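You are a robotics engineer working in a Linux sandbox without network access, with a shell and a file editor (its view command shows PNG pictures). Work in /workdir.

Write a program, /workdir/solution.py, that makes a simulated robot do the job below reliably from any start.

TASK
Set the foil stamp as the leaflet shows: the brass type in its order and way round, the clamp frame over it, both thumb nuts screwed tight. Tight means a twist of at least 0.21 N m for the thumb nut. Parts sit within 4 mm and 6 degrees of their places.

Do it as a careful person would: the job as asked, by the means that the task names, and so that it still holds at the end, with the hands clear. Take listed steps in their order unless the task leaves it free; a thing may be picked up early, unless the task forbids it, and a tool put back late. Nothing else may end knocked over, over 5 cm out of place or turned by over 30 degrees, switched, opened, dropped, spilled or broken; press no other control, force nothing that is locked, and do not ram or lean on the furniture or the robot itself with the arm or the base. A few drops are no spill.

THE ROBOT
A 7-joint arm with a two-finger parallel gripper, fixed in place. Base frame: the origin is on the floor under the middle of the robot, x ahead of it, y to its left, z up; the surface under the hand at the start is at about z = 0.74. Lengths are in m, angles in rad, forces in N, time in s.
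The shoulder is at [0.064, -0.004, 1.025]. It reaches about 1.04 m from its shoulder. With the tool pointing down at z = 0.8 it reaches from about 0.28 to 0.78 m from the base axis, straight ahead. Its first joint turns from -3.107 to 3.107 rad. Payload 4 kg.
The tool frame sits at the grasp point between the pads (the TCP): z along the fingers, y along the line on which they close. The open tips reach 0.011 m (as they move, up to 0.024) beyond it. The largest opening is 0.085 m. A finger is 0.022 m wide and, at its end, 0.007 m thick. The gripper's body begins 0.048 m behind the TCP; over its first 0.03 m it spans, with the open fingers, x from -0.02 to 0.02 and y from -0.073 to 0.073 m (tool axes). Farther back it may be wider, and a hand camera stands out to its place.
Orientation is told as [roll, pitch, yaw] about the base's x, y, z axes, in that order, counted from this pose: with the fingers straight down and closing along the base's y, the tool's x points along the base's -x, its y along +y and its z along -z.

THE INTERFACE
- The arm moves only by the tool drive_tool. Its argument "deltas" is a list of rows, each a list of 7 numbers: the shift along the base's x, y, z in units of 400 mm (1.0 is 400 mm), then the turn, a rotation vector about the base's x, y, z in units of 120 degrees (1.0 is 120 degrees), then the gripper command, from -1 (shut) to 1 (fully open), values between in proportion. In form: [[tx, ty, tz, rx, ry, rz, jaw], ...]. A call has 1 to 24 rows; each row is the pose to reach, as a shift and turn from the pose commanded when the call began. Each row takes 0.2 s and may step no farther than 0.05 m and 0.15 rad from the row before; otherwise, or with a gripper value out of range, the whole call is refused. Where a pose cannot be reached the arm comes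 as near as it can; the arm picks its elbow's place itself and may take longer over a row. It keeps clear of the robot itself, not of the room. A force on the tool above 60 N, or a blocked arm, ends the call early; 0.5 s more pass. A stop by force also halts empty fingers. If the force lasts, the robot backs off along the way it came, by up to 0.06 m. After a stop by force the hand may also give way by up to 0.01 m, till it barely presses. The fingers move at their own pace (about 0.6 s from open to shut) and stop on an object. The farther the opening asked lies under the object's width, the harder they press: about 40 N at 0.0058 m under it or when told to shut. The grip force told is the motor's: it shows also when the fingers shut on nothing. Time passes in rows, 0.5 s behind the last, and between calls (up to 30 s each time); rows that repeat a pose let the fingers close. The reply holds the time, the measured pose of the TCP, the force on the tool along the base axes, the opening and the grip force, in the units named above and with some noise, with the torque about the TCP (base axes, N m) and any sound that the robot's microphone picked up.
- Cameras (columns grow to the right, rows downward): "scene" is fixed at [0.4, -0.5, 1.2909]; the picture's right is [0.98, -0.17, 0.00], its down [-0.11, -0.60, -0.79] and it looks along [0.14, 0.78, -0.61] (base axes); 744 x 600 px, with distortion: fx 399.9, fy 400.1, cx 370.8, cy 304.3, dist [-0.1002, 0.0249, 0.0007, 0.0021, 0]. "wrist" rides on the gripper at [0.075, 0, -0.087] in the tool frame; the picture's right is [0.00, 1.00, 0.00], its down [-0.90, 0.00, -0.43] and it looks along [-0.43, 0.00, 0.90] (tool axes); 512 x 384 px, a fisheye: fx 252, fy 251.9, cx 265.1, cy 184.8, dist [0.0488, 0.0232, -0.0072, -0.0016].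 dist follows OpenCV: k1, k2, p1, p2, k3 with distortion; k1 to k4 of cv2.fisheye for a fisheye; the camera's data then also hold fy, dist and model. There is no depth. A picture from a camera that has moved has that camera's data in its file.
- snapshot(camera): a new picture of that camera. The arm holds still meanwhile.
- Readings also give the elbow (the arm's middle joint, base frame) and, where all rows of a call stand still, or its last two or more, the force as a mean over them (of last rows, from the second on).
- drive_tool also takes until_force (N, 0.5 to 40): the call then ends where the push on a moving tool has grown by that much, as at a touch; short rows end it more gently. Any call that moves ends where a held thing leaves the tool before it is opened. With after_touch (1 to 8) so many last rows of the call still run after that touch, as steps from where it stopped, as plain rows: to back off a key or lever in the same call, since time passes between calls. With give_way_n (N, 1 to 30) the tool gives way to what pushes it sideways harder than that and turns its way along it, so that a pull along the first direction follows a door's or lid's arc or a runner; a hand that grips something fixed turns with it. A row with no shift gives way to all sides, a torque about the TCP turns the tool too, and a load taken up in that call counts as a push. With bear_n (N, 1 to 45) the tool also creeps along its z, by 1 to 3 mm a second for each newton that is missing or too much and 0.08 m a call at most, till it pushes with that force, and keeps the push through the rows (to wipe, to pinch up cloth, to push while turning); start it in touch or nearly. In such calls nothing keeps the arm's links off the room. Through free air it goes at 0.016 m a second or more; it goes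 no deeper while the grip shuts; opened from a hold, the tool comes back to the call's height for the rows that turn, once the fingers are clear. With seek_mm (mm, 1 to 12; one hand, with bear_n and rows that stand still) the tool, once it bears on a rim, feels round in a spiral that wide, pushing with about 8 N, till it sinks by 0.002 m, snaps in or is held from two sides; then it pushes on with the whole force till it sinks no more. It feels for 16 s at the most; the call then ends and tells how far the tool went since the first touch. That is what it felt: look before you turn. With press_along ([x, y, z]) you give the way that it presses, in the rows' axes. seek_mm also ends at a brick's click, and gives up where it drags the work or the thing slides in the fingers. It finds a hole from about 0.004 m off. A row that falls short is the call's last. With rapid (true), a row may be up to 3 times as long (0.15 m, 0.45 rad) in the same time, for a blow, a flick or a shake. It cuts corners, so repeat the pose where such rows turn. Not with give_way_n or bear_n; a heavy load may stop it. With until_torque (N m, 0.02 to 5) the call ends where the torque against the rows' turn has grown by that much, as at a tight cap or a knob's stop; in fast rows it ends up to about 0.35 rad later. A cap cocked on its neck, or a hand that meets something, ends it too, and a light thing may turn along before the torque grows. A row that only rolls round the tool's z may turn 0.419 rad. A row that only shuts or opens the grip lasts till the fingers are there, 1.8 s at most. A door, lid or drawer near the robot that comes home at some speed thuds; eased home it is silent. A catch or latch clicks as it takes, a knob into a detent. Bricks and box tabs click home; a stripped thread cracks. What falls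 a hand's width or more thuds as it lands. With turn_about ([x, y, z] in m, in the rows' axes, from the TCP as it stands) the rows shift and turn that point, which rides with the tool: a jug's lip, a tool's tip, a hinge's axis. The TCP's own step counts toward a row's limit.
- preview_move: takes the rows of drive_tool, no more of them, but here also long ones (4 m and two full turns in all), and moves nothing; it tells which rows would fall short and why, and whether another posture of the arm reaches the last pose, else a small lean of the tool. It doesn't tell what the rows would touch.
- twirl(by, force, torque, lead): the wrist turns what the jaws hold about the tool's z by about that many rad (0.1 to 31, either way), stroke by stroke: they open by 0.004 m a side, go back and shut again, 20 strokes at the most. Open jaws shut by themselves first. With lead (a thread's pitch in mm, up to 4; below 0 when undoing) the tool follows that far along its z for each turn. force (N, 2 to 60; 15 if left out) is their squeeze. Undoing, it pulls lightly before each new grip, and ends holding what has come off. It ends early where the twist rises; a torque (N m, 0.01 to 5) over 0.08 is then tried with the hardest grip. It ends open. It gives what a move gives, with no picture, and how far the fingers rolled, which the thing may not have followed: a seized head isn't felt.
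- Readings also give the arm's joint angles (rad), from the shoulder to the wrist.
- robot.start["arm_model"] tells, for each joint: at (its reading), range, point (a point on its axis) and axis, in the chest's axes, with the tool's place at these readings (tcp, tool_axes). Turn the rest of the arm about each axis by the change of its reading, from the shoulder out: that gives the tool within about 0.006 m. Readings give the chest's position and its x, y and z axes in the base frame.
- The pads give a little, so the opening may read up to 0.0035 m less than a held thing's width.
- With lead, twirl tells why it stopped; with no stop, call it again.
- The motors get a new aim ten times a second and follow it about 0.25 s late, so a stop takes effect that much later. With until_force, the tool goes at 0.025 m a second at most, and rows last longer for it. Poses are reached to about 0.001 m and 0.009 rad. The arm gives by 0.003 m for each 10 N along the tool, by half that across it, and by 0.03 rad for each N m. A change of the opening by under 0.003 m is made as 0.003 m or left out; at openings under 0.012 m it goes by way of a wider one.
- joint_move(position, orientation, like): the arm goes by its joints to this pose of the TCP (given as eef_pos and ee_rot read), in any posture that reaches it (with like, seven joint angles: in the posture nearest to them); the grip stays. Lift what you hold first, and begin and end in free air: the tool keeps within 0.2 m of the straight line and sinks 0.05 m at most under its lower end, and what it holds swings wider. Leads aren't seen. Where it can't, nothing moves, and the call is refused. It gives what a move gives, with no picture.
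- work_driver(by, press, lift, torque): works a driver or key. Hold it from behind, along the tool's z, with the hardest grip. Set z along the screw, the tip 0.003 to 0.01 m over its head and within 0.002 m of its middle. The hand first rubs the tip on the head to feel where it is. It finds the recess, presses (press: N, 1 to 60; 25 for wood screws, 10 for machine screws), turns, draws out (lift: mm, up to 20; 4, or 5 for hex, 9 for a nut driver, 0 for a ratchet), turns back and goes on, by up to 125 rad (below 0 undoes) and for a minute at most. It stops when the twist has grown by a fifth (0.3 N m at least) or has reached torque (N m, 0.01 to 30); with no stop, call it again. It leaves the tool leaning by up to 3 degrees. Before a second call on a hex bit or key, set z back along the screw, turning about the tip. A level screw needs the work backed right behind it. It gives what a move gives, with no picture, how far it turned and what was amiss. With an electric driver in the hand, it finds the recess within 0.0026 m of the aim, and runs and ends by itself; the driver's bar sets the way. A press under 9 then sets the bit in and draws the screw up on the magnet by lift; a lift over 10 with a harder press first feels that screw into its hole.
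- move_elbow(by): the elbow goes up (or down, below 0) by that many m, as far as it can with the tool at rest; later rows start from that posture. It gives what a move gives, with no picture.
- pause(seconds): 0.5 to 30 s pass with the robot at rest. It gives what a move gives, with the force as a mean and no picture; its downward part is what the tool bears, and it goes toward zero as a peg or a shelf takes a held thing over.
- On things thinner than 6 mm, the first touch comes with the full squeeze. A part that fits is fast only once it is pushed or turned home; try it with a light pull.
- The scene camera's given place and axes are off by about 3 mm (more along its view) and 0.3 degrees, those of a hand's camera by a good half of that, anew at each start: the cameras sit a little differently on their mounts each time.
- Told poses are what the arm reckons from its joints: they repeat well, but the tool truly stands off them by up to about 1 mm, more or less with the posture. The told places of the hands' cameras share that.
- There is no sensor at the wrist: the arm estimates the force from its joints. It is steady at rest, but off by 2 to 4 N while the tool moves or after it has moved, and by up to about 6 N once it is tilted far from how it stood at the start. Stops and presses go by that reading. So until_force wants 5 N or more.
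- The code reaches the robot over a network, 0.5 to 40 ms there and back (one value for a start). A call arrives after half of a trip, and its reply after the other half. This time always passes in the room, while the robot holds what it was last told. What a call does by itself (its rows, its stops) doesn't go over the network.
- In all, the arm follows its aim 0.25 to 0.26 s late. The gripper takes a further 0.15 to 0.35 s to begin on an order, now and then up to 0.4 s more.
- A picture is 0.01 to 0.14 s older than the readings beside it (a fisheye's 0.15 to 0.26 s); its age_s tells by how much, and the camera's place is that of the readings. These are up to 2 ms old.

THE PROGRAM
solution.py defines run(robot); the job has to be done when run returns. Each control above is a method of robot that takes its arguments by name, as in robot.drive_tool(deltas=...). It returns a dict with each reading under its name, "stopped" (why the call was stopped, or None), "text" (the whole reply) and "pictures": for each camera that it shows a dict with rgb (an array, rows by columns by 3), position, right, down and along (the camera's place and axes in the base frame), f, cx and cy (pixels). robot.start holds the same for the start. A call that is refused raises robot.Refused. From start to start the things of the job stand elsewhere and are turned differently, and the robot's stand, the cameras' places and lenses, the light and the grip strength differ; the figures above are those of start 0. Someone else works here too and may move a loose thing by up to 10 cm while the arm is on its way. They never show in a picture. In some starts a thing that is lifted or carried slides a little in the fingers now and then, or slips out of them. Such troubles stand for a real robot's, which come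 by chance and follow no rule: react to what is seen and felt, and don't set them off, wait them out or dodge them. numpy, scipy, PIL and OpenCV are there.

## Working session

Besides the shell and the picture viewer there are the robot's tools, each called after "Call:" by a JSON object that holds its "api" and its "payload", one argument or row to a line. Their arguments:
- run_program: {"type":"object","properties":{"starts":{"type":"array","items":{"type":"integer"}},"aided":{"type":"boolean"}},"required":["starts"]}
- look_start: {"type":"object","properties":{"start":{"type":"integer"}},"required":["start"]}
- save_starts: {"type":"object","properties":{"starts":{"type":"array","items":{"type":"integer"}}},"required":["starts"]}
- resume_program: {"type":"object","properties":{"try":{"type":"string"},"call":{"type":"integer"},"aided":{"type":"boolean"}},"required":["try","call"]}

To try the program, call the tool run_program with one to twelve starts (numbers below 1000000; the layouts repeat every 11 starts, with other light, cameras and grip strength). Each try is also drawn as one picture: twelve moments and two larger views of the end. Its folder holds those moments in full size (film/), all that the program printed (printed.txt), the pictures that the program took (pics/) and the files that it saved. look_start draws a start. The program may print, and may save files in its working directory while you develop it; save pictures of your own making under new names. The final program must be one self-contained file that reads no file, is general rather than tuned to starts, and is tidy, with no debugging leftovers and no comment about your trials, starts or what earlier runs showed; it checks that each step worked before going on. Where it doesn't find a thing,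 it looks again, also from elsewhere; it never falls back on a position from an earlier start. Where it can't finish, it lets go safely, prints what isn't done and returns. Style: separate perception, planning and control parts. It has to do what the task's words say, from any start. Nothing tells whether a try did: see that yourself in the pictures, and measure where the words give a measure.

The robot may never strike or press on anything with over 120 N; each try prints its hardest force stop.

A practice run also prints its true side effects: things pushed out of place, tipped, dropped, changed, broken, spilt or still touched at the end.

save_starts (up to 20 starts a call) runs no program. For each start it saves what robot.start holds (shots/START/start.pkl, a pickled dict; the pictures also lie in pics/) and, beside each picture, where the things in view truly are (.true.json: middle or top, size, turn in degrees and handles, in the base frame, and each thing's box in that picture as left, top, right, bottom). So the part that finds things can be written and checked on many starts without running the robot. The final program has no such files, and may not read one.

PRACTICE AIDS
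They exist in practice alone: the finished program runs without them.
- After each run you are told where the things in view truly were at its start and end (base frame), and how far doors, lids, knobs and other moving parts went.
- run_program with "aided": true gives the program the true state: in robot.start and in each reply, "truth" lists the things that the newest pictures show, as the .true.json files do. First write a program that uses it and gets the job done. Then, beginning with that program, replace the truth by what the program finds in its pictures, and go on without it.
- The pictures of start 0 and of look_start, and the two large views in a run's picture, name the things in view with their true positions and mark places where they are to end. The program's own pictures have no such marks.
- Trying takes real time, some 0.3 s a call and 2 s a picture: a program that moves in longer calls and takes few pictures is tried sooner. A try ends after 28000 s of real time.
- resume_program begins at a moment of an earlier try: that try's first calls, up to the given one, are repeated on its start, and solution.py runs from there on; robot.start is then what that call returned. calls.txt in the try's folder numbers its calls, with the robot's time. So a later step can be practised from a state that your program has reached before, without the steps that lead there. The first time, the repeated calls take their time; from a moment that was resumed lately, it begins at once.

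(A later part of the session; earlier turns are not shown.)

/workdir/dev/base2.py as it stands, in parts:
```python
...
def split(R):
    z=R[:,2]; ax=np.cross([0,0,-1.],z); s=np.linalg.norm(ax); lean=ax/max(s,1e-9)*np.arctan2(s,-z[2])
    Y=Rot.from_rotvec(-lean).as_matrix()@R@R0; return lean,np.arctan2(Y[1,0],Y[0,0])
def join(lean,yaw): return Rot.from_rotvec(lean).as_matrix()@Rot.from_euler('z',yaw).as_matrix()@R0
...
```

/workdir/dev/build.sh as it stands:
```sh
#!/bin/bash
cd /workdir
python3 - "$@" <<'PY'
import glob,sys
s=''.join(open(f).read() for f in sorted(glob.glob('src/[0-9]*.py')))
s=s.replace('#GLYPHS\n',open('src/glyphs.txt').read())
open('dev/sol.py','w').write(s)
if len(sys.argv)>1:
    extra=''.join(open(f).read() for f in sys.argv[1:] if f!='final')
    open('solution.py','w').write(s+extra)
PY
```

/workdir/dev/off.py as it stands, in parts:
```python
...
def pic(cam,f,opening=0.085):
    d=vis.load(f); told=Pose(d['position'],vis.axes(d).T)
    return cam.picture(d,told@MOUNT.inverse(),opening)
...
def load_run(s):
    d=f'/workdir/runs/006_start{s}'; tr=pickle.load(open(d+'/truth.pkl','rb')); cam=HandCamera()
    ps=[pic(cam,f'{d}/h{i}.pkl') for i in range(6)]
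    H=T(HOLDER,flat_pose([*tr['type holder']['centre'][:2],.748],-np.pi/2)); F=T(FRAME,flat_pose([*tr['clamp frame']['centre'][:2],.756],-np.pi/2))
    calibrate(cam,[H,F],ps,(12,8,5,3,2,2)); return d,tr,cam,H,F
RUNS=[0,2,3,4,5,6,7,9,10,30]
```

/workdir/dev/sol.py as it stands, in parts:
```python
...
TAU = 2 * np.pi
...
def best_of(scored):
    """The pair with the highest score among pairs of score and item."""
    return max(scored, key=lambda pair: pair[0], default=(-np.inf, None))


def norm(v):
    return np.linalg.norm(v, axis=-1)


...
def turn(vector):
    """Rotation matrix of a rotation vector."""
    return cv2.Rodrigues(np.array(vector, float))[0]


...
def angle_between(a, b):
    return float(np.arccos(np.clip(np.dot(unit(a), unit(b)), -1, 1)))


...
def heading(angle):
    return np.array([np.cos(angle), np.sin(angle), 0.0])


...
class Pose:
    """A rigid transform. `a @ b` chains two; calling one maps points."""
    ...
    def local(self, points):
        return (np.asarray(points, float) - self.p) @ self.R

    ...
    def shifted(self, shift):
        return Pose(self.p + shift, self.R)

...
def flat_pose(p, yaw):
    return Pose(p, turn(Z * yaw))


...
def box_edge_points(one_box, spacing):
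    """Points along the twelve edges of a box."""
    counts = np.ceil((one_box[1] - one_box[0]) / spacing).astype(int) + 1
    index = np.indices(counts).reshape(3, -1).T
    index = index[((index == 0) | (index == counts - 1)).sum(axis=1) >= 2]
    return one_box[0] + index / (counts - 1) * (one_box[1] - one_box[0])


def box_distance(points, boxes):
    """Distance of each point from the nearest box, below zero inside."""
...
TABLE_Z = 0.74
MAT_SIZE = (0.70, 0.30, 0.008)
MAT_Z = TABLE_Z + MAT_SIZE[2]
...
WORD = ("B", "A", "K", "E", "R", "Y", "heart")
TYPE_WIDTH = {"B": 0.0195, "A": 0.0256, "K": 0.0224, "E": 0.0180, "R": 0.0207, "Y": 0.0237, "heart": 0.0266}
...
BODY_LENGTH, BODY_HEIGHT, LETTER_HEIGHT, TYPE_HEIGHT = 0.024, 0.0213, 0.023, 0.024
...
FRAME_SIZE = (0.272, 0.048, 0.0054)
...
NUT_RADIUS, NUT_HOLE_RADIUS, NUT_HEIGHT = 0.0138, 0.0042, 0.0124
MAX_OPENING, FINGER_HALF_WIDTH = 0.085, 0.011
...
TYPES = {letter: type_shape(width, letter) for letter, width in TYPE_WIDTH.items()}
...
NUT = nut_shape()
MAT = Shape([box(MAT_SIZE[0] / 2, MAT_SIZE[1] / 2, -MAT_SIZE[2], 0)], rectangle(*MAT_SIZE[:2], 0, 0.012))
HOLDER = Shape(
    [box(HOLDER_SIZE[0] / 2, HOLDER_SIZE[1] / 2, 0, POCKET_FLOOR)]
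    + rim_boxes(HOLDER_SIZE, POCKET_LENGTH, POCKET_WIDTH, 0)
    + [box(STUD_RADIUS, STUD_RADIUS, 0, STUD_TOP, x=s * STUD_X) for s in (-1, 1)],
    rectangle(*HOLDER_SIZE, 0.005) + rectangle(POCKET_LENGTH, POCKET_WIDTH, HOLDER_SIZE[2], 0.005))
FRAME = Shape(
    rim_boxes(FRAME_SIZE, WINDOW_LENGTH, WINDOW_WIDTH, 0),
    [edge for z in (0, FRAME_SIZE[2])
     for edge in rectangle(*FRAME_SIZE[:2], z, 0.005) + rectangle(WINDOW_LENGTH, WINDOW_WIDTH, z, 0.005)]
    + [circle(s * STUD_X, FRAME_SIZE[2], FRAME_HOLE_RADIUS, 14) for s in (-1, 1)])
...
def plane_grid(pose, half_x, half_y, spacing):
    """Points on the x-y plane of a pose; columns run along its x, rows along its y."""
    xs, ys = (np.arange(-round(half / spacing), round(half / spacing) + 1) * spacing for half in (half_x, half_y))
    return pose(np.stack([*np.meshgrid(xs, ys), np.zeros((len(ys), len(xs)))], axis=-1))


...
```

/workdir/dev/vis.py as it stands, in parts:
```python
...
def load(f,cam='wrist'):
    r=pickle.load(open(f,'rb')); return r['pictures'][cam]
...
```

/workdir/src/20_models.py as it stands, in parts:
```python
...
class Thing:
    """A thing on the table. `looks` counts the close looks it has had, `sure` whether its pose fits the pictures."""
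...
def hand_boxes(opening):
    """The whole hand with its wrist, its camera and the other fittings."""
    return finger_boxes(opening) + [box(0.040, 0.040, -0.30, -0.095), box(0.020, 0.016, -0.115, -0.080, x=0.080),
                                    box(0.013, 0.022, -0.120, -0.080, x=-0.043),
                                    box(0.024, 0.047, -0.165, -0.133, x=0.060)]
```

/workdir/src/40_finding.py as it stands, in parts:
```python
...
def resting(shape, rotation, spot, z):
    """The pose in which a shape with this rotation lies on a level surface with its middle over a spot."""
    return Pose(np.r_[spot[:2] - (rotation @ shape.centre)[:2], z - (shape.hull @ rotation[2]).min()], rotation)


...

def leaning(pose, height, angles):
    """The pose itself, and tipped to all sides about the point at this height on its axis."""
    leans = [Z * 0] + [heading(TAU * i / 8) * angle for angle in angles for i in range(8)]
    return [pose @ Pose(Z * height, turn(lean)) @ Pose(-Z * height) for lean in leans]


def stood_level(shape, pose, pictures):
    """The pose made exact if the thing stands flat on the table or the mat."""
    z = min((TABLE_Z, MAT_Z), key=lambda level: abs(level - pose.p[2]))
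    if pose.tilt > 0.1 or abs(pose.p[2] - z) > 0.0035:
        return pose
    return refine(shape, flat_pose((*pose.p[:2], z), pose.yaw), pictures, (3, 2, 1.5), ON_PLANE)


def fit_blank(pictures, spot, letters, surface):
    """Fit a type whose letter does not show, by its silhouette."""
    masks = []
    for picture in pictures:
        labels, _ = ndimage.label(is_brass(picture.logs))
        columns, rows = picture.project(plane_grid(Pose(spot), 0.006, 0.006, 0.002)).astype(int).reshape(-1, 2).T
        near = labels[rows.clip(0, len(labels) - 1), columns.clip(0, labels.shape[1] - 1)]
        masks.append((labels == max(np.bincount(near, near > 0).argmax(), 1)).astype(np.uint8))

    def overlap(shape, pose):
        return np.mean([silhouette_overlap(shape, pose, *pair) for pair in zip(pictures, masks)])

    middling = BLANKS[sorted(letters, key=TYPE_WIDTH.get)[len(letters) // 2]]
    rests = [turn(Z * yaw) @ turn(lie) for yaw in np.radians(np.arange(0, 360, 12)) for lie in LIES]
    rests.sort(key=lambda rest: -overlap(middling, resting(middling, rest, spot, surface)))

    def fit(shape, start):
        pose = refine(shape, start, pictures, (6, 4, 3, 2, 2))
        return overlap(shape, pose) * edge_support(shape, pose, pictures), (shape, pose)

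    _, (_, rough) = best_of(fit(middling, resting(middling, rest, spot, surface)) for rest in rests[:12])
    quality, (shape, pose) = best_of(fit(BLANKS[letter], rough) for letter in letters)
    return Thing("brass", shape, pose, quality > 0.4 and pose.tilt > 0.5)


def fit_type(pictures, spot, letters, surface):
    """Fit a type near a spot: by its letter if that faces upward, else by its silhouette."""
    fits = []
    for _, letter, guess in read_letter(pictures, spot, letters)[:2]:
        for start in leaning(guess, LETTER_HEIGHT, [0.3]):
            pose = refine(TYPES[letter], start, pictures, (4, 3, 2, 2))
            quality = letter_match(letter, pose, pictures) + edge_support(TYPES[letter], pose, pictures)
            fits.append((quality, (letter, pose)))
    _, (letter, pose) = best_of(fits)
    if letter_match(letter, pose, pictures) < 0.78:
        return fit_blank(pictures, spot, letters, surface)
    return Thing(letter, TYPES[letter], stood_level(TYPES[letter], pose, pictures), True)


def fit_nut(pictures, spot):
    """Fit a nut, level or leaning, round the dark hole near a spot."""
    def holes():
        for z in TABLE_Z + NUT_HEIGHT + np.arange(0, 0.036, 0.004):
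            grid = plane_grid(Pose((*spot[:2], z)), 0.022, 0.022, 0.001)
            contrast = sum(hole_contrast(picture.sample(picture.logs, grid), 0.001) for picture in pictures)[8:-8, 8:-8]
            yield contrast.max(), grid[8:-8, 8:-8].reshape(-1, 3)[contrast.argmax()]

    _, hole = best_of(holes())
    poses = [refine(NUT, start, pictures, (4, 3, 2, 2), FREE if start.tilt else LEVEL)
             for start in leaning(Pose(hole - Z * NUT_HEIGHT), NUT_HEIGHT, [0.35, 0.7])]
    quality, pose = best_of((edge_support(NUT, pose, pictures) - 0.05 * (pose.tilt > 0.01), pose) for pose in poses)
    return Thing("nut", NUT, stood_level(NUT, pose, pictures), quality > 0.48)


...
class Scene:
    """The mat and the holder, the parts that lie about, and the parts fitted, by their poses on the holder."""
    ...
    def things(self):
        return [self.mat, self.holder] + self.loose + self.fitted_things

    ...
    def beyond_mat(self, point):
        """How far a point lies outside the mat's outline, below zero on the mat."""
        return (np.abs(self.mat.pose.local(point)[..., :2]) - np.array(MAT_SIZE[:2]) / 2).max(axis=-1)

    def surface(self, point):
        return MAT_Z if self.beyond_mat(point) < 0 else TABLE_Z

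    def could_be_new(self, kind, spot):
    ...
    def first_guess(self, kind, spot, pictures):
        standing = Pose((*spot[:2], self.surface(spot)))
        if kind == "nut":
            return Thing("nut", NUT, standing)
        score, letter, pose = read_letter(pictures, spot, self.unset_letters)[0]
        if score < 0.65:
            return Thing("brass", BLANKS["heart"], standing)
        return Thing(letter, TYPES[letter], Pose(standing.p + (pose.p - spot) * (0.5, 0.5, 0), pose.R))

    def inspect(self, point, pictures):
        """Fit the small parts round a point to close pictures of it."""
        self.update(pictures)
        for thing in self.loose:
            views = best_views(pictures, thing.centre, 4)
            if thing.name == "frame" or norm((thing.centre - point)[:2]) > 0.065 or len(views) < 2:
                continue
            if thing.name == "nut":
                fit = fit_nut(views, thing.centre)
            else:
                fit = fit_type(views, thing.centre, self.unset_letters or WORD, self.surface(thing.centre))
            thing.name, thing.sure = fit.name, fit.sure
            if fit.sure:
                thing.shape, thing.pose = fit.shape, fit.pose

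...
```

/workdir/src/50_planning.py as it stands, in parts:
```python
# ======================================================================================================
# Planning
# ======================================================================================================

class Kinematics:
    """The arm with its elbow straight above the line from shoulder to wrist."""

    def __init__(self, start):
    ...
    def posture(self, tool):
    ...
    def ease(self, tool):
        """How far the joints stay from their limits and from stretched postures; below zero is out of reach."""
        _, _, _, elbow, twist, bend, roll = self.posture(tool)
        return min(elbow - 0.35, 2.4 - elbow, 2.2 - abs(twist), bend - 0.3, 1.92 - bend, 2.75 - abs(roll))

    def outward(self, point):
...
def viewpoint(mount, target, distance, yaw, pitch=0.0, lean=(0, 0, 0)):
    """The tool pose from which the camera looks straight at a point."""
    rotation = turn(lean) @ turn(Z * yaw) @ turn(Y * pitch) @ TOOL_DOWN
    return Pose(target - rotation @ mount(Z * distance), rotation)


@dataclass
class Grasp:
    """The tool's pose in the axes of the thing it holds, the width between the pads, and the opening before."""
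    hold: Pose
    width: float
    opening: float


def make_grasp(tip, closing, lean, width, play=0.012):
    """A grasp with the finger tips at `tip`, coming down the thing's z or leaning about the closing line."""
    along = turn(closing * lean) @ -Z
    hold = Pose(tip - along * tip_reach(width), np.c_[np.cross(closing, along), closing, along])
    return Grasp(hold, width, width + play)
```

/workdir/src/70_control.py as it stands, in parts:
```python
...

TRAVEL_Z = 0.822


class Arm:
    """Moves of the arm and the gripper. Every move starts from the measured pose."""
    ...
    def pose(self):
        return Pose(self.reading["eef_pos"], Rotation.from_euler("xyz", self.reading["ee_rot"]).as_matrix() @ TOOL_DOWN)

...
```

```bash
cd /workdir && python3 - <<'EOF'
f='/workdir/src/40_finding.py'; s=open(f).read()
s=s.replace('''def stood_level(shape, pose, pictures):
    """The pose made exact if the thing stands flat on the table or the mat."""
    z = min((TABLE_Z, MAT_Z), key=lambda level: abs(level - pose.p[2]))
    if pose.tilt > 0.1 or abs(pose.p[2] - z) > 0.0035:
        return pose
''','''def stood_level(shape, pose, pictures, ground):
    """The pose made exact if the thing stands flat on the table or the mat."""
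    z = ground.z if ground.even else min((TABLE_Z, MAT_Z), key=lambda level: abs(level - pose.p[2]))
    if not ground.even and (pose.tilt > (0.2 if shape is NUT else 0.13) or abs(pose.p[2] - z) > 0.004):
        return pose
''')
s=s.replace('''def leaning(pose''','''@dataclass
class Ground:
    """The height of the surface at a spot, and whether nothing is near that a part could lean on."""
    z: float
    even: bool


def leaning(pose''')
s=s.replace('def fit_blank(pictures, spot, letters, surface)','def fit_blank(pictures, spot, letters, ground)').replace('resting(middling, rest, spot, surface)','resting(middling, rest, spot, ground.z)')
s=s.replace('def fit_type(pictures, spot, letters, surface)','def fit_type(pictures, spot, letters, ground)').replace('fit_blank(pictures, spot, letters, surface)','fit_blank(pictures, spot, letters, ground)')
s=s.replace('leaning(guess, LETTER_HEIGHT, [0.3])','leaning(guess, LETTER_HEIGHT, [] if ground.even else [0.3])').replace('stood_level(TYPES[letter], pose, pictures)','stood_level(TYPES[letter], pose, pictures, ground)')
s=s.replace('def fit_nut(pictures, spot)','def fit_nut(pictures, spot, ground)').replace('NUT_HEIGHT, [0.35, 0.7])','NUT_HEIGHT, [] if ground.even else [0.35, 0.7])').replace('stood_level(NUT, pose, pictures)','stood_level(NUT, pose, pictures, ground)')
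s=s.replace('''    def surface(self, point):
        return MAT_Z if self.beyond_mat(point) < 0 else TABLE_Z
''','''    def ground(self, point):
        beyond = self.beyond_mat(point)
        props = [self.holder] + [thing for thing in self.loose if thing.name == "frame"]
        near = any((np.abs(thing.pose.local(point)[:2]) < thing.shape.size[:2] / 2 + 0.026).all() for thing in props)
        return Ground(MAT_Z if beyond < 0 else TABLE_Z, not near and not -0.006 < beyond < 0.028)
''')
s=s.replace('self.surface(spot)','self.ground(spot).z').replace('self.surface(thing.centre)','self.ground(thing.centre)').replace('fit_nut(views, thing.centre)','fit_nut(views, thing.centre, self.ground(thing.centre))')
open(f,'w').write(s)

f='/workdir/src/50_planning.py'; s=open(f).read()
s=s.replace('''# ======================================================================================================

class Kinematics''','''# ======================================================================================================

TRAVEL_Z = 0.83
HOVER = 0.038


class Kinematics''')
s=s.replace('''        return min(elbow - 0.35, 2.4 - elbow, 2.2 - abs(twist), bend - 0.3, 1.92 - bend, 2.75 - abs(roll))
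''','''        return min(elbow - 0.3, 2.4 - elbow, 2.2 - abs(twist), bend - 0.3, 1.92 - bend, 2.7 - abs(roll))
''')
s+='''@cache
def hand_points(opening):
    return np.vstack([box_edge_points(one, 0.007) for one in hand_boxes(opening)])


def hand_gap(tool, opening, thing):
    """The distance between the hand and a thing."""
    boxes, points = hand_boxes(opening), thing.pose.local(tool(hand_points(opening)))
    points = points[(np.abs(points - thing.shape.centre) < thing.shape.size / 2 + 0.02).all(axis=1)]
    hull = tool.local(thing.pose(thing.shape.hull))
    return min(box_distance(points, thing.shape.boxes).min(initial=0.02),
               box_distance(hull[norm(hull) < 0.17], boxes).min(initial=0.02))


@cache
def direct_grasps(name):
    """The grasps with which a part can go straight to its place."""
    if name == "frame":
        return [make_grasp(Z * 0, side * Y, 0, FRAME_SIZE[1]) for side in (1, -1)]
    if name == "nut":
        return [make_grasp(Z * 0.003, heading(TAU * i / 12), 0, 2 * NUT_RADIUS) for i in range(12)]
    if name not in WORD:
        return []
    # The pads stay behind the side of the type that meets its neighbour.
    tip = np.array([min(0, TYPE_WIDTH[name] / 2 - FINGER_HALF_WIDTH - 0.0015), 0, 0.0085])
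    return [make_grasp(tip, side * Y, 0, BODY_LENGTH, play) for side in (1, -1) for play in (0.012, 0.008)]


@cache
def all_grasps(shape):
    """Grasps of a type or nut from every side that leave the rest of it clear."""
    if shape is NUT:
        closings = [(heading(TAU * i / 12), 2 * NUT_RADIUS) for i in range(12)]
    else:
        closings = [(side * axis, width) for side in (1, -1) for axis, width in ((Y, BODY_LENGTH), (X, shape.size[0]))]
    thing, grasps = Thing("", shape, Pose()), []
    for (closing, width), lean in itertools.product(closings, np.radians(np.arange(-180, 180, 9))):
        along = turn(closing * lean) @ -Z
        middle = shape.centre + Z * (0 if shape is NUT else 0.002)
        for depth in (0.006, 0.003, 0.001, -0.001):
            grasp = make_grasp(middle + along * depth, closing, lean, width)
            if all(hand_gap(back_off(grasp.hold, back), width + 0.004, thing) > 0.0012 for back in (0, 0.01, 0.02)):
                grasps.append((depth, grasp))
    return grasps


def back_off(tool, distance):
    return tool.shifted(-distance * tool.R[:, 2])


def lean_of(tool):
    return angle_between(tool.R[:, 2], -Z)


class Planner:
    """Chooses viewpoints, grasps and resting places that the arm reaches without touching anything else."""

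    def __init__(self, kinematics, camera, scene):
        self.kinematics, self.camera, self.scene = kinematics, camera, scene

    def ease(self, tool):
        """The arm's ease at a pose and on the way to it."""
        hover = back_off(tool, HOVER)
        return min(self.kinematics.ease(pose.shifted(Z * lift)) for pose in (tool, hover)
                   for lift in (0, max(0, TRAVEL_Z - pose.p[2])))

    def clearance(self, tool, opening, skip=None):
        """The hand's distance from the table, the leaflet that leans behind the mat, and all things but one."""
        points = tool(hand_points(opening))
        x, y, z = self.scene.mat.pose.local(points).T
        leaflet = np.maximum((MAT_SIZE[1] / 2 + 0.008 - y) * 0.82 + (z + MAT_SIZE[2]) * 0.57, np.abs(x) - 0.29)
        near = [thing for thing in self.scene.things
                if thing is not skip and norm(thing.centre - tool.p) < 0.15 + norm(thing.shape.size) / 2]
        return min([points[:, 2].min() - TABLE_Z, leaflet.min()] + [hand_gap(tool, opening, thing) for thing in near])

    def view(self, point, roll, distance=0.15):
        """A pose for a close picture of a point, with the hand rolled so far from the outward direction."""
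        outward = self.kinematics.outward(point)
        for far, lean in itertools.product((distance, distance + 0.04), (0, 0.12, -0.12, 0.24, 0.36, 0.48)):
            tool = viewpoint(self.camera.mount, point, far, np.arctan2(outward[1], outward[0]) + roll,
                             lean=lean * np.cross(outward, Z))
            if self.ease(tool) > 0.08 and self.clearance(tool, MAX_OPENING) > 0.012:
                return tool
        return None

    def merit(self, grasp, pose, skip):
        """How safely the hand can be at a grasp of a thing at this pose; zero if it cannot."""
        tool = pose @ grasp.hold
        ease = self.ease(tool) if lean_of(tool) < 0.96 else 0
        if ease <= 0:
            return 0
        clear = min(self.clearance(tool, grasp.opening, skip), self.clearance(back_off(tool, 0.02), grasp.opening, skip))
        if clear < 0.0018:
            return 0
        return min(clear / 0.005, 1) + min(ease / 0.4, 1) + 30 * (grasp.opening - grasp.width)

    def direct_grasp(self, thing):
        merit, grasp = best_of((self.merit(grasp, thing.pose, thing), grasp) for grasp in direct_grasps(thing.name))
        return grasp if merit > 0 else None

    def free_spots(self, near, skip):
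        """Places on the mat with room round them and within easy reach, the best first."""
        spots = plane_grid(self.scene.mat.pose, MAT_SIZE[0] / 2 - 0.04, MAT_SIZE[1] / 2 - 0.04, 0.02).reshape(-1, 3)
        room = np.min([box_distance(thing.pose.local(spots + Z * 0.006), thing.shape.boxes)
                       for thing in self.scene.things[1:] if thing is not skip], axis=0)
        reach = norm((spots - self.kinematics.shoulder)[:, :2])
        cost = 8 * np.maximum(0.06 - room, 0) + 3 * np.maximum(reach - 0.56, 0) + 0.4 * norm(spots - near)
        return [spots[i] for i in np.argsort(cost) if room[i] > 0.034]

    def rest_for(self, shape, grasp, lie, near, skip=None):
        """Where a thing held with this grasp can be set down in this way of lying."""
        if lean_of(Pose(R=turn(lie) @ grasp.hold.R)) > 0.9:
            return None
        for spot in self.free_spots(near, skip)[:12:3]:
            inward = -self.kinematics.outward(spot)
            rests = [resting(shape, turn(Z * TAU * i / 12) @ turn(lie), spot, MAT_Z) for i in range(12)]
            # A type left lying is easiest to stand up next if its face does not look away from the robot.
            merit, rest = best_of((self.merit(grasp, rest, skip), rest) for rest in rests if rest.R[:, 2] @ inward > -0.1)
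            if merit > 0:
                return rest
        return None

    def restaging(self, thing):
        """A grasp and a free place that leave a part upright or, failing that, on its side."""
        picks = []
        for depth, grasp in all_grasps(thing.shape):
            merit = self.merit(grasp, thing.pose, thing)
            if merit > 0:
                picks.append((merit + 150 * depth - lean_of(thing.pose @ grasp.hold) ** 2, grasp))
        for lie in (Z * 0, Y * np.pi / 2, -Y * np.pi / 2):
            picks.sort(key=lambda pick: lean_of(Pose(R=turn(lie) @ pick[1].hold.R)) ** 2 - pick[0])
            for _, grasp in picks:
                rest = self.rest_for(thing.shape, grasp, lie, thing.centre, thing)
                if rest is not None:
                    return grasp, rest
        return None


'''
open(f,'w').write(s)
f='/workdir/src/70_control.py'; s=open(f).read()
s=s.replace('TRAVEL_Z = 0.822\n\n\n','')
open(f,'w').write(s)
EOF
dev/build.sh; cat > dev/p1.py <<'EOF'
from off import *
from multiprocessing import Pool
st=pickle.load(open('shots/0/start.pkl','rb')); kin=Kinematics(st)
def f(s):
    d,tr,cam,H,F=load_run(s); o=f'{s} '
    mat=Thing('mat',MAT,flat_pose([*tr['type work board']['centre'][:2],.748],-np.pi/2))
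    sc=Scene(mat,Thing('holder',HOLDER,H.pose),Thing('frame',FRAME,F.pose)); pl=Planner(kin,cam,sc)
    for k,t in tr.items():
        if not k.startswith(('brass','nut')): continue
        nm=k.split()[1] if ' ' in k else k
        if t['tilt']:
            vs=[pic(cam,f) for f in sorted(glob.glob(f'{d}/t_{nm}[0-9].pkl'))][:3]; p=np.array(t['centre'])
            th=fit_nut(vs,p,sc.ground(p)) if k.startswith('nut') else fit_type(vs,p,WORD,sc.ground(p))
        else:
            L='nut' if k.startswith('nut') else 'heart' if nm=='heart' else nm.upper()
            th=Thing(L,TYPES.get(L,NUT),flat_pose([*t['centre'][:2],t['foot_top_z'][0]],np.radians(t['yaw'])))
        sc.loose.append(th)
    for th in sc.loose:
        t0=time.time(); g=pl.direct_grasp(th); vw=sum(pl.view(th.centre,r) is not None for r in (np.pi/2,np.pi,-np.pi/2))
        o+=f'{th.name}{"" if vw==3 else "(views %d)"%vw} '
        if g is None:
            for rep in range(2):
                r=pl.restaging(th)
                if r is None: o+='NOPLAN '; break
                g,rest=r; o+=f'[lean {np.degrees(lean_of(th.pose@g.hold)):.0f}->{np.degrees(lean_of(rest@g.hold)):.0f} w{g.width*1e3:.0f} m{pl.merit(g,th.pose,th):.2f} at {rest.p[:2]} tilt {np.degrees(rest.tilt):.0f}]'
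                th.pose=rest
                if rest.tilt<.1: break
            o+=f' {time.time()-t0:.1f}s '
    return o
with Pool(2) as p: print('\n'.join(p.map(f,RUNS)))
EOF
OMP_NUM_THREADS=1 ./py dev/p1.py
```

```text
0 frame heart Y [lean 9->9 w23 m2.36 at [0.56 0.3 ] tilt 0] 1.0s R [lean 9->9 w20 m2.17 at [ 0.58 -0.18] tilt 0] 0.9s E K A B nut nut [lean 18->18 w28 m2.25 at [ 0.52 -0.1 ] tilt 0] 3.4s 
2 frame heart Y R E K A B [lean 18->18 w19 m1.76 at [0.52 0.28] tilt 0] 0.8s nut [lean 18->18 w28 m2.16 at [ 0.52 -0.16] tilt 0] 1.0s nut 
3 frame heart Y [lean 18->18 w23 m1.74 at [0.52 0.3 ] tilt 0] 0.9s R E K A B nut nut [lean 6->36 w28 m2.36 at [ 0.53 -0.19] tilt 90][lean 0->0 w28 m2.36 at [ 0.53 -0.2 ] tilt 90] 7.1s 
4 frame heart Y R E [lean 13->9 w24 m2.36 at [0.54 0.25] tilt 0] 0.8s K A B [lean 9->9 w24 m2.27 at [0.62 0.25] tilt 0] 0.7s nut nut 
5 frame heart Y R E K [lean 18->18 w24 m2.36 at [ 0.52 -0.3 ] tilt 0] 0.8s A brass NOPLAN  0.5s nut nut 
6 frame heart [lean 9->9 w26 m1.21 at [0.57 0.25] tilt 0] 0.8s Y [lean 18->18 w24 m2.14 at [ 0.61 -0.15] tilt 0] 0.4s R E K [lean 18->18 w24 m2.19 at [ 0.57 -0.25] tilt 0] 0.3s A B nut nut 
7 frame heart [lean 9->9 w24 m2.36 at [0.52 0.36] tilt 0] 0.9s Y R E K A B nut nut 
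9 frame heart [lean 18->18 w26 m2.26 at [0.57 0.25] tilt 0] 0.5s Y [lean 9->9 w23 m2.29 at [0.57 0.33] tilt 0] 0.2s R brass [lean 45->45 w24 m1.51 at [ 0.59 -0.15] tilt 0] 0.6s K A [lean 9->9 w25 m2.36 at [ 0.57 -0.23] tilt 0] 1.0s B nut nut 
10 frame heart Y R E K [lean 18->18 w22 m1.97 at [ 0.57 -0.2 ] tilt 0] 0.3s A B [lean 9->9 w19 m2.12 at [0.57 0.24] tilt 0] 0.5s nut nut 
30 frame heart Y [lean 9->9 w23 m2.36 at [0.54 0.28] tilt 0] 0.2s R E K A B nut nut 
```

```bash
cd /workdir && sed -i 's/min(elbow - 0.3, 2.4 - elbow, 2.2 - abs(twist), bend - 0.3,/min(elbow - 0.3, 2.47 - elbow, 2.2 - abs(twist), bend - 0.1,/' src/50_planning.py && dev/build.sh && cat > dev/p2.py <<'EOF'
exec(open('dev/p1.py').read().split("    for th in sc.loose:")[0]+"    return sc,pl\n")
for s in (5,3):
    sc,pl=f(s); th=[t for t in sc.loose if t.pose.tilt>.6][0]; print(th.name,th.centre*1e3,th.pose.R,sc.beyond_mat(th.centre),len(all_grasps(th.shape)))
    n=0
    for d,g in all_grasps(th.shape):
        T=th.pose@g.hold
        if lean_of(T)<.9 and (s==5 and d<0 or s==3 and d<0 and abs(T.R[2,1])<.25):
            print(d,'closing',T.R[:,1],'along',T.R[:,2],'own lean %.0f'%np.degrees(lean_of(g.hold)),'ease %.2f'%pl.ease(T),'clear %.1f'%(pl.clearance(T,g.opening,th)*1e3),kin.posture(T)); n+=1
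            if n>22: break
EOF
./py dev/p2.py
```

```text
brass [718.99 275.97 750.61] [[-0.   -0.99  0.11]
 [ 0.03  0.11  0.99]
 [-1.    0.01  0.03]] 0.025965441316668003 380
-0.001 closing [-0.99  0.11  0.01] along [-0.08 -0.68 -0.73] own lean 45 ease -0.30 clear 4.3 [ 0.63  1.61  0.    0.    0.59  2.03 -2.18]
-0.001 closing [ 0.99 -0.11 -0.01] along [-0.08 -0.68 -0.73] own lean 45 ease -0.30 clear 4.3 [0.63 1.61 0.   0.   0.59 2.03 0.96]
nut [ 466.97 -197.59  752.29] [[ 0.67 -0.   -0.74]
 [-0.    1.   -0.  ]
 [ 0.74  0.    0.67]] 0.005026658435682729 1920
-0.001 closing [-0.  1.  0.] along [ 0.74  0.   -0.67] own lean 0 ease -0.19 clear 5.5 [-0.89  0.91  0.    2.48 -2.39  1.    0.23]
-0.001 closing [-0.  1.  0.] along [ 0.62  0.   -0.78] own lean 9 ease -0.19 clear 7.0 [-0.78  0.77  0.    2.41 -2.39  0.7   0.04]
-0.001 closing [-0.  1.  0.] along [ 0.49  0.   -0.87] own lean 18 ease -0.02 clear 8.2 [-0.69  0.68  0.    2.31 -2.22  0.41 -0.26]
-0.001 closing [-0.  1.  0.] along [ 0.35  0.   -0.94] own lean 27 ease 0.10 clear 7.8 [-0.6   0.64  0.    2.18 -1.46  0.2  -1.11]
-0.001 closing [-0.  1.  0.] along [ 0.2   0.   -0.98] own lean 36 ease 0.20 clear 7.2 [-0.53  0.65  0.    2.03 -0.35  0.3  -2.28]
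-0.001 closing [-0.  1.  0.] along [ 0.05  0.   -1.  ] own lean 45 ease 0.06 clear 6.5 [-0.47  0.69  0.    1.88 -0.04  0.54 -2.63]
-0.001 closing [-0.  1.  0.] along [-0.11  0.   -0.99] own lean 54 ease -0.07 clear 5.1 [-0.42  0.76  0.    1.71  0.06  0.78 -2.77]
-0.001 closing [-0.  1.  0.] along [-0.27  0.   -0.96] own lean 63 ease -0.13 clear 3.3 [-0.38  0.85  0.    1.53  0.11  1.01 -2.83]
-0.001 closing [-0.  1.  0.] along [-0.41  0.   -0.91] own lean 72 ease -0.17 clear 1.6 [-0.35  0.96  0.    1.34  0.15  1.25 -2.87]
-0.001 closing [-0.  1.  0.] along [-0.55  0.   -0.84] own lean 81 ease -0.18 clear -0.1 [-0.32  1.09  0.    1.13  0.18  1.48 -2.88]
-0.001 closing [-0.  1.  0.] along [-0.67  0.   -0.74] own lean 90 ease -0.18 clear -1.7 [-0.3   1.23  0.    0.91  0.2   1.72 -2.88]
-0.001 closing [-0.  1.  0.] along [-0.78 -0.   -0.62] own lean 99 ease -0.31 clear -3.1 [-0.29  1.39  0.    0.64  0.24  1.98 -2.86]
-0.001 closing [ 0. -1. -0.] along [-0.78 -0.   -0.62] own lean 99 ease -0.31 clear -3.8 [-0.29  1.39  0.    0.64  0.24  1.98  0.28]
-0.001 closing [ 0. -1. -0.] along [-0.67  0.   -0.74] own lean 90 ease 0.01 clear -1.7 [-0.3   1.23  0.    0.91  0.2   1.72  0.26]
-0.001 closing [ 0. -1. -0.] along [-0.55  0.   -0.84] own lean 81 ease 0.28 clear -0.1 [-0.32  1.09  0.    1.13  0.18  1.48  0.26]
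-0.001 closing [ 0. -1. -0.] along [-0.41  0.   -0.91] own lean 72 ease 0.52 clear 1.6 [-0.35  0.96  0.    1.34  0.15  1.25  0.27]
-0.001 closing [ 0. -1. -0.] along [-0.27  0.   -0.96] own lean 63 ease 0.77 clear 3.3 [-0.38  0.85  0.    1.53  0.11  1.01  0.31]
-0.001 closing [ 0. -1. -0.] along [-0.11  0.   -0.99] own lean 54 ease 0.68 clear 5.1 [-0.42  0.76  0.    1.71  0.06  0.78  0.37]
-0.001 closing [ 0. -1. -0.] along [ 0.05  0.   -1.  ] own lean 45 ease 0.44 clear 6.5 [-0.47  0.69  0.    1.88 -0.04  0.54  0.51]
-0.001 closing [ 0. -1. -0.] along [ 0.2   0.   -0.98] own lean 36 ease 0.20 clear 7.2 [-0.53  0.65  0.    2.03 -0.35  0.3   0.86]
-0.001 closing [ 0. -1. -0.] along [ 0.35  0.   -0.94] own lean 27 ease 0.10 clear 7.8 [-0.6   0.64  0.    2.18 -1.46  0.2   2.03]
-0.001 closing [ 0. -1. -0.] along [ 0.49  0.   -0.87] own lean 18 ease -0.18 clear 8.2 [-0.69  0.68  0.    2.31 -2.22  0.41  2.88]
-0.001 closing [ 0. -1. -0.] along [ 0.62  0.   -0.78] own lean 9 ease -0.42 clear 7.0 [-0.78  0.77  0.    2.41 -2.39  0.7  -3.1 ]
```

```bash
cd /workdir && python3 - <<'EOF'
f='/workdir/src/50_planning.py'; s=open(f).read()
a=s.index('@cache\ndef all_grasps'); b=s.index('def back_off')
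s=s[:a]+'''@cache
def all_grasps(shape):
    """Grasps of a type or nut from every side that leave the rest of it clear, each with how deep it takes hold."""
    if shape is NUT:
        closings, raises = [(heading(TAU * i / 12), 2 * NUT_RADIUS) for i in range(12)], [0]
        leans = np.arange(-54, 55, 9)
    else:
        closings = [(side * axis, width) for side in (1, -1) for axis, width in ((Y, BODY_LENGTH), (X, shape.size[0]))]
        leans, raises = np.arange(-180, 180, 9), [0.002, 0.004, 0.006]
    thing, grasps = Thing("", shape, Pose()), []
    for (closing, width), lean, depth in itertools.product(closings, np.radians(leans), (0.005, 0.002, -0.001)):
        for raised in raises:
            grasp = make_grasp(shape.centre + (turn(closing * lean) @ -Z) * depth + Z * raised, closing, lean, width)
            if all(hand_gap(back_off(grasp.hold, back), width + 0.004, thing) > 0.0012 for back in (0, 0.01, 0.02)):
                grasps.append((depth, grasp))
                break
    return grasps


'''+s[b:]
s=s.replace('''        for lie in (Z * 0, Y * np.pi / 2, -Y * np.pi / 2):
''','''        for lie in [Z * 0] if thing.shape is NUT else [Z * 0, Y * np.pi / 2, -Y * np.pi / 2]:
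''')
open(f,'w').write(s)
EOF
dev/build.sh; OMP_NUM_THREADS=1 ./py dev/p1.py
```

```text
0 frame heart Y [lean 9->9 w23 m2.36 at [0.56 0.3 ] tilt 0] 1.0s R [lean 2->18 w20 m2.31 at [ 0.58 -0.18] tilt 0] 1.1s E K A B nut nut 
2 frame heart Y R E K A B [lean 27->27 w24 m2.36 at [0.52 0.28] tilt 0] 0.9s nut nut 
3 frame heart Y [lean 27->27 w24 m2.36 at [0.52 0.3 ] tilt 0] 1.0s R E K A B nut nut [lean 21->27 w28 m1.62 at [ 0.52 -0.2 ] tilt 0] 2.3s 
4 frame heart Y R E [lean 13->9 w24 m2.36 at [0.54 0.25] tilt 0] 0.8s K A B [lean 9->9 w24 m2.27 at [0.62 0.25] tilt 0] 0.8s nut nut 
5 frame heart Y R E K [lean 18->18 w24 m2.36 at [ 0.52 -0.3 ] tilt 0] 0.9s A brass [lean 2->0 w24 m1.51 at [0.57 0.17] tilt 90][lean 45->45 w24 m1.98 at [0.56 0.18] tilt 0] 0.9s nut nut 
6 frame heart [lean 18->18 w26 m1.72 at [0.57 0.25] tilt 0] 0.9s Y [lean 18->18 w24 m2.13 at [ 0.61 -0.15] tilt 0] 0.3s R E K [lean 18->18 w24 m2.18 at [ 0.57 -0.25] tilt 0] 0.3s A B nut nut 
7 frame heart [lean 9->9 w24 m2.36 at [0.52 0.36] tilt 0] 1.0s Y R E K A B nut nut 
9 frame heart [lean 18->18 w26 m2.36 at [0.57 0.25] tilt 0] 0.5s Y [lean 9->9 w23 m2.30 at [0.57 0.33] tilt 0] 0.2s R brass [lean 45->45 w24 m1.69 at [ 0.59 -0.15] tilt 0] 0.8s K A [lean 9->9 w25 m2.36 at [ 0.57 -0.23] tilt 0] 1.1s B nut nut 
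10 frame heart Y R E K [lean 18->18 w24 m2.13 at [ 0.57 -0.2 ] tilt 0] 0.3s A B [lean 18->18 w24 m2.36 at [0.57 0.24] tilt 0] 0.5s nut nut 
30 frame heart Y [lean 9->9 w23 m2.36 at [0.54 0.28] tilt 0] 0.2s R E K A B nut nut 
```

```bash
cd /workdir && ls -la . src dev && cat dev/build.sh && cat src/00* src/10_geometry.py
```

```text
.:
total 64
drwxr-xr-x  8 agent agent  4096 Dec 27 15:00 .
drwxr-xr-x 22 root  root   4096 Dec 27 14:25 ..
drwxr-xr-x  2 agent agent  4096 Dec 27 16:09 dev
drwxr-xr-x  2 agent agent  4096 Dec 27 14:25 pics
-rwxr-xr-x  1 agent agent    75 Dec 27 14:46 py
drwxr-xr-x 22 agent agent  4096 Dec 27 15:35 runs
drwxr-xr-x 22 agent agent  4096 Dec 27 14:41 shots
-rw-r--r--  1 agent agent 28063 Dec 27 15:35 solution.py
drwxr-xr-x  2 agent agent  4096 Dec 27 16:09 src
drwxr-xr-x  3 agent agent  4096 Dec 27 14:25 start0

dev:
total 152
drwxr-xr-x 2 agent agent  4096 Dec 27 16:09 .
drwxr-xr-x 8 agent agent  4096 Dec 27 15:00 ..
-rw-r--r-- 1 agent agent  2930 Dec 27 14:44 base.py
-rw-r--r-- 1 agent agent  1402 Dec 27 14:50 base2.py
-rwxr-xr-x 1 agent agent   355 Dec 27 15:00 build.sh
-rw-r--r-- 1 agent agent   960 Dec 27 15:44 f1.py
-rw-r--r-- 1 agent agent  1277 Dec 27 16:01 f2.py
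-rw-r--r-- 1 agent agent   782 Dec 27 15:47 f3.py
-rw-r--r-- 1 agent agent  1121 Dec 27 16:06 f4.py
-rw-r--r-- 1 agent agent  1985 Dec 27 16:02 f5.py
-rw-r--r-- 1 agent agent  2757 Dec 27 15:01 g1.py
-rw-r--r-- 1 agent agent  2444 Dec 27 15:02 g2.py
-rw-r--r-- 1 agent agent  2250 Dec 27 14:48 m1.py
-rw-r--r-- 1 agent agent  2132 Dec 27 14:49 m2.py
-rw-r--r-- 1 agent agent  3448 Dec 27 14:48 meas.py
-rw-r--r-- 1 agent agent  1475 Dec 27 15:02 off.py
-rw-r--r-- 1 agent agent  1693 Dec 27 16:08 p1.py
-rw-r--r-- 1 agent agent   630 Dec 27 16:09 p2.py
-rw-r--r-- 1 agent agent 54433 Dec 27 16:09 sol.py
-rw-r--r-- 1 agent agent  4591 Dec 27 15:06 t1.py
-rw-r--r-- 1 agent agent   705 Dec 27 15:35 t2.py
-rw-r--r-- 1 agent agent  1372 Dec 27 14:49 types4.pkl
-rw-r--r-- 1 agent agent  1315 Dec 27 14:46 vis.py
-rw-r--r-- 1 agent agent   336 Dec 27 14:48 x4.npy

src:
total 76
drwxr-xr-x 2 agent agent  4096 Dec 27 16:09 .
drwxr-xr-x 8 agent agent  4096 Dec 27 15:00 ..
-rw-r--r-- 1 agent agent  4577 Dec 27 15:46 10_geometry.py
-rw-r--r-- 1 agent agent  7460 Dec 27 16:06 20_models.py
-rw-r--r-- 1 agent agent  8953 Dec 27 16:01 30_camera.py
-rw-r--r-- 1 agent agent 18728 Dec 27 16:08 40_finding.py
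-rw-r--r-- 1 agent agent 10877 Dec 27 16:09 50_planning.py
-rw-r--r-- 1 agent agent  2860 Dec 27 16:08 70_control.py
-rw-r--r-- 1 agent agent   986 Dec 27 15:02 glyphs.txt
#!/bin/bash
cd /workdir
python3 - "$@" <<'PY'
import glob,sys
s=''.join(open(f).read() for f in sorted(glob.glob('src/[0-9]*.py')))
s=s.replace('#GLYPHS\n',open('src/glyphs.txt').read())
open('dev/sol.py','w').write(s)
if len(sys.argv)>1:
    extra=''.join(open(f).read() for f in sys.argv[1:] if f!='final')
    open('solution.py','w').write(s+extra)
PY
"""Set the foil stamp: seven brass types in the holder, the clamp frame over them, two thumb nuts tight.

The file has five parts: geometry, models of the things, perception, planning and control. The job itself
comes last. Lengths are in metres, angles in radians.
"""
import itertools
from dataclasses import dataclass
from functools import cache

import cv2
import numpy as np
from scipy import fft, ndimage
from scipy.spatial.transform import Rotation

# ======================================================================================================
# Geometry
# ======================================================================================================

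X, Y, Z = np.eye(3)
TAU = 2 * np.pi
TOOL_DOWN = np.diag([-1.0, 1.0, -1.0])
HALF_TURN = np.array([0, 0, 0, 0, 0, np.pi])


def best_of(scored):
    """The pair with the highest score among pairs of score and item."""
    return max(scored, key=lambda pair: pair[0], default=(-np.inf, None))


def norm(v):
    return np.linalg.norm(v, axis=-1)


def unit(v):
    return v / (norm(v)[..., None] + 1e-12)


def turn(vector):
    """Rotation matrix of a rotation vector."""
    return cv2.Rodrigues(np.array(vector, float))[0]


def turn_vector(matrix):
    return Rotation.from_matrix(matrix).as_rotvec()


def turn_onto(a, b):
    """Rotation vector of the shortest turn that takes direction a to direction b."""
    axis = np.cross(a, b)
    return unit(axis) * np.arctan2(norm(axis), np.dot(a, b))


def angle_between(a, b):
    return float(np.arccos(np.clip(np.dot(unit(a), unit(b)), -1, 1)))


def angle_about(axis, a, b):
    """The signed angle from a to b about an axis that is square to both."""
    return float(np.arctan2(np.cross(a, b) @ axis, a @ b))


def heading(angle):
    return np.array([np.cos(angle), np.sin(angle), 0.0])


def wrap(angle):
    return (angle + np.pi) % TAU - np.pi


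class Pose:
    """A rigid transform. `a @ b` chains two; calling one maps points."""

    def __init__(self, p=(0, 0, 0), R=np.eye(3)):
        self.p, self.R = np.array(p, float), np.array(R, float)

    def __matmul__(self, other):
        return Pose(self(other.p), self.R @ other.R)

    def __call__(self, points):
        return np.asarray(points, float) @ self.R.T + self.p

    def local(self, points):
        return (np.asarray(points, float) - self.p) @ self.R

    def inverse(self):
        return Pose(-self.p @ self.R, self.R.T)

    def shifted(self, shift):
        return Pose(self.p + shift, self.R)

    def stepped(self, step):
        """Moved by a shift and a rotation vector, both in its own axes."""
        return self @ Pose(step[:3], turn(step[3:]))

    def step_to(self, other):
        relative = self.inverse() @ other
        return np.r_[relative.p, turn_vector(relative.R)]

    def levelled(self):
        return Pose(self.p, turn(turn_onto(self.R[:, 2], Z)) @ self.R)

    @property
    def tilt(self):
        return angle_between(self.R[:, 2], Z)

    @property
    def yaw(self):
        level = self.levelled().R
        return float(np.arctan2(level[1, 0], level[0, 0]))


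def flat_pose(p, yaw):
    return Pose(p, turn(Z * yaw))


def box(half_x, half_y, low, high, x=0.0, y=0.0):
    """An axis-aligned box as its two extreme corners."""
    return np.array([[x - half_x, y - half_y, low], [x + half_x, y + half_y, high]])


def box_edge_points(one_box, spacing):
    """Points along the twelve edges of a box."""
    counts = np.ceil((one_box[1] - one_box[0]) / spacing).astype(int) + 1
    index = np.indices(counts).reshape(3, -1).T
    index = index[((index == 0) | (index == counts - 1)).sum(axis=1) >= 2]
    return one_box[0] + index / (counts - 1) * (one_box[1] - one_box[0])


def box_distance(points, boxes):
    """Distance of each point from the nearest box, below zero inside."""
    nearest = np.full(len(points), np.inf)
    for low, high in boxes:
        out = np.maximum(low - points, points - high)
        nearest = np.minimum(nearest, norm(np.maximum(out, 0)) + np.minimum(out.max(axis=1), 0))
    return nearest


def hidden(points, eye, boxes, grow=-1e-4):
    """Whether the line from each point to the eye passes through one of the boxes."""
    way = eye - points
    way = 1 / np.where(np.abs(way) < 1e-9, 1e-9, way)
    result = np.zeros(len(points), bool)
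    for low, high in boxes:
        a, b = (low - grow - points) * way, (high + grow - points) * way
        enter, leave = np.minimum(a, b).max(axis=1), np.maximum(a, b).min(axis=1)
        result |= (enter < leave) & (leave > 0) & (enter < 1)
    return result

cat: 'src/00*': No such file or directory
```

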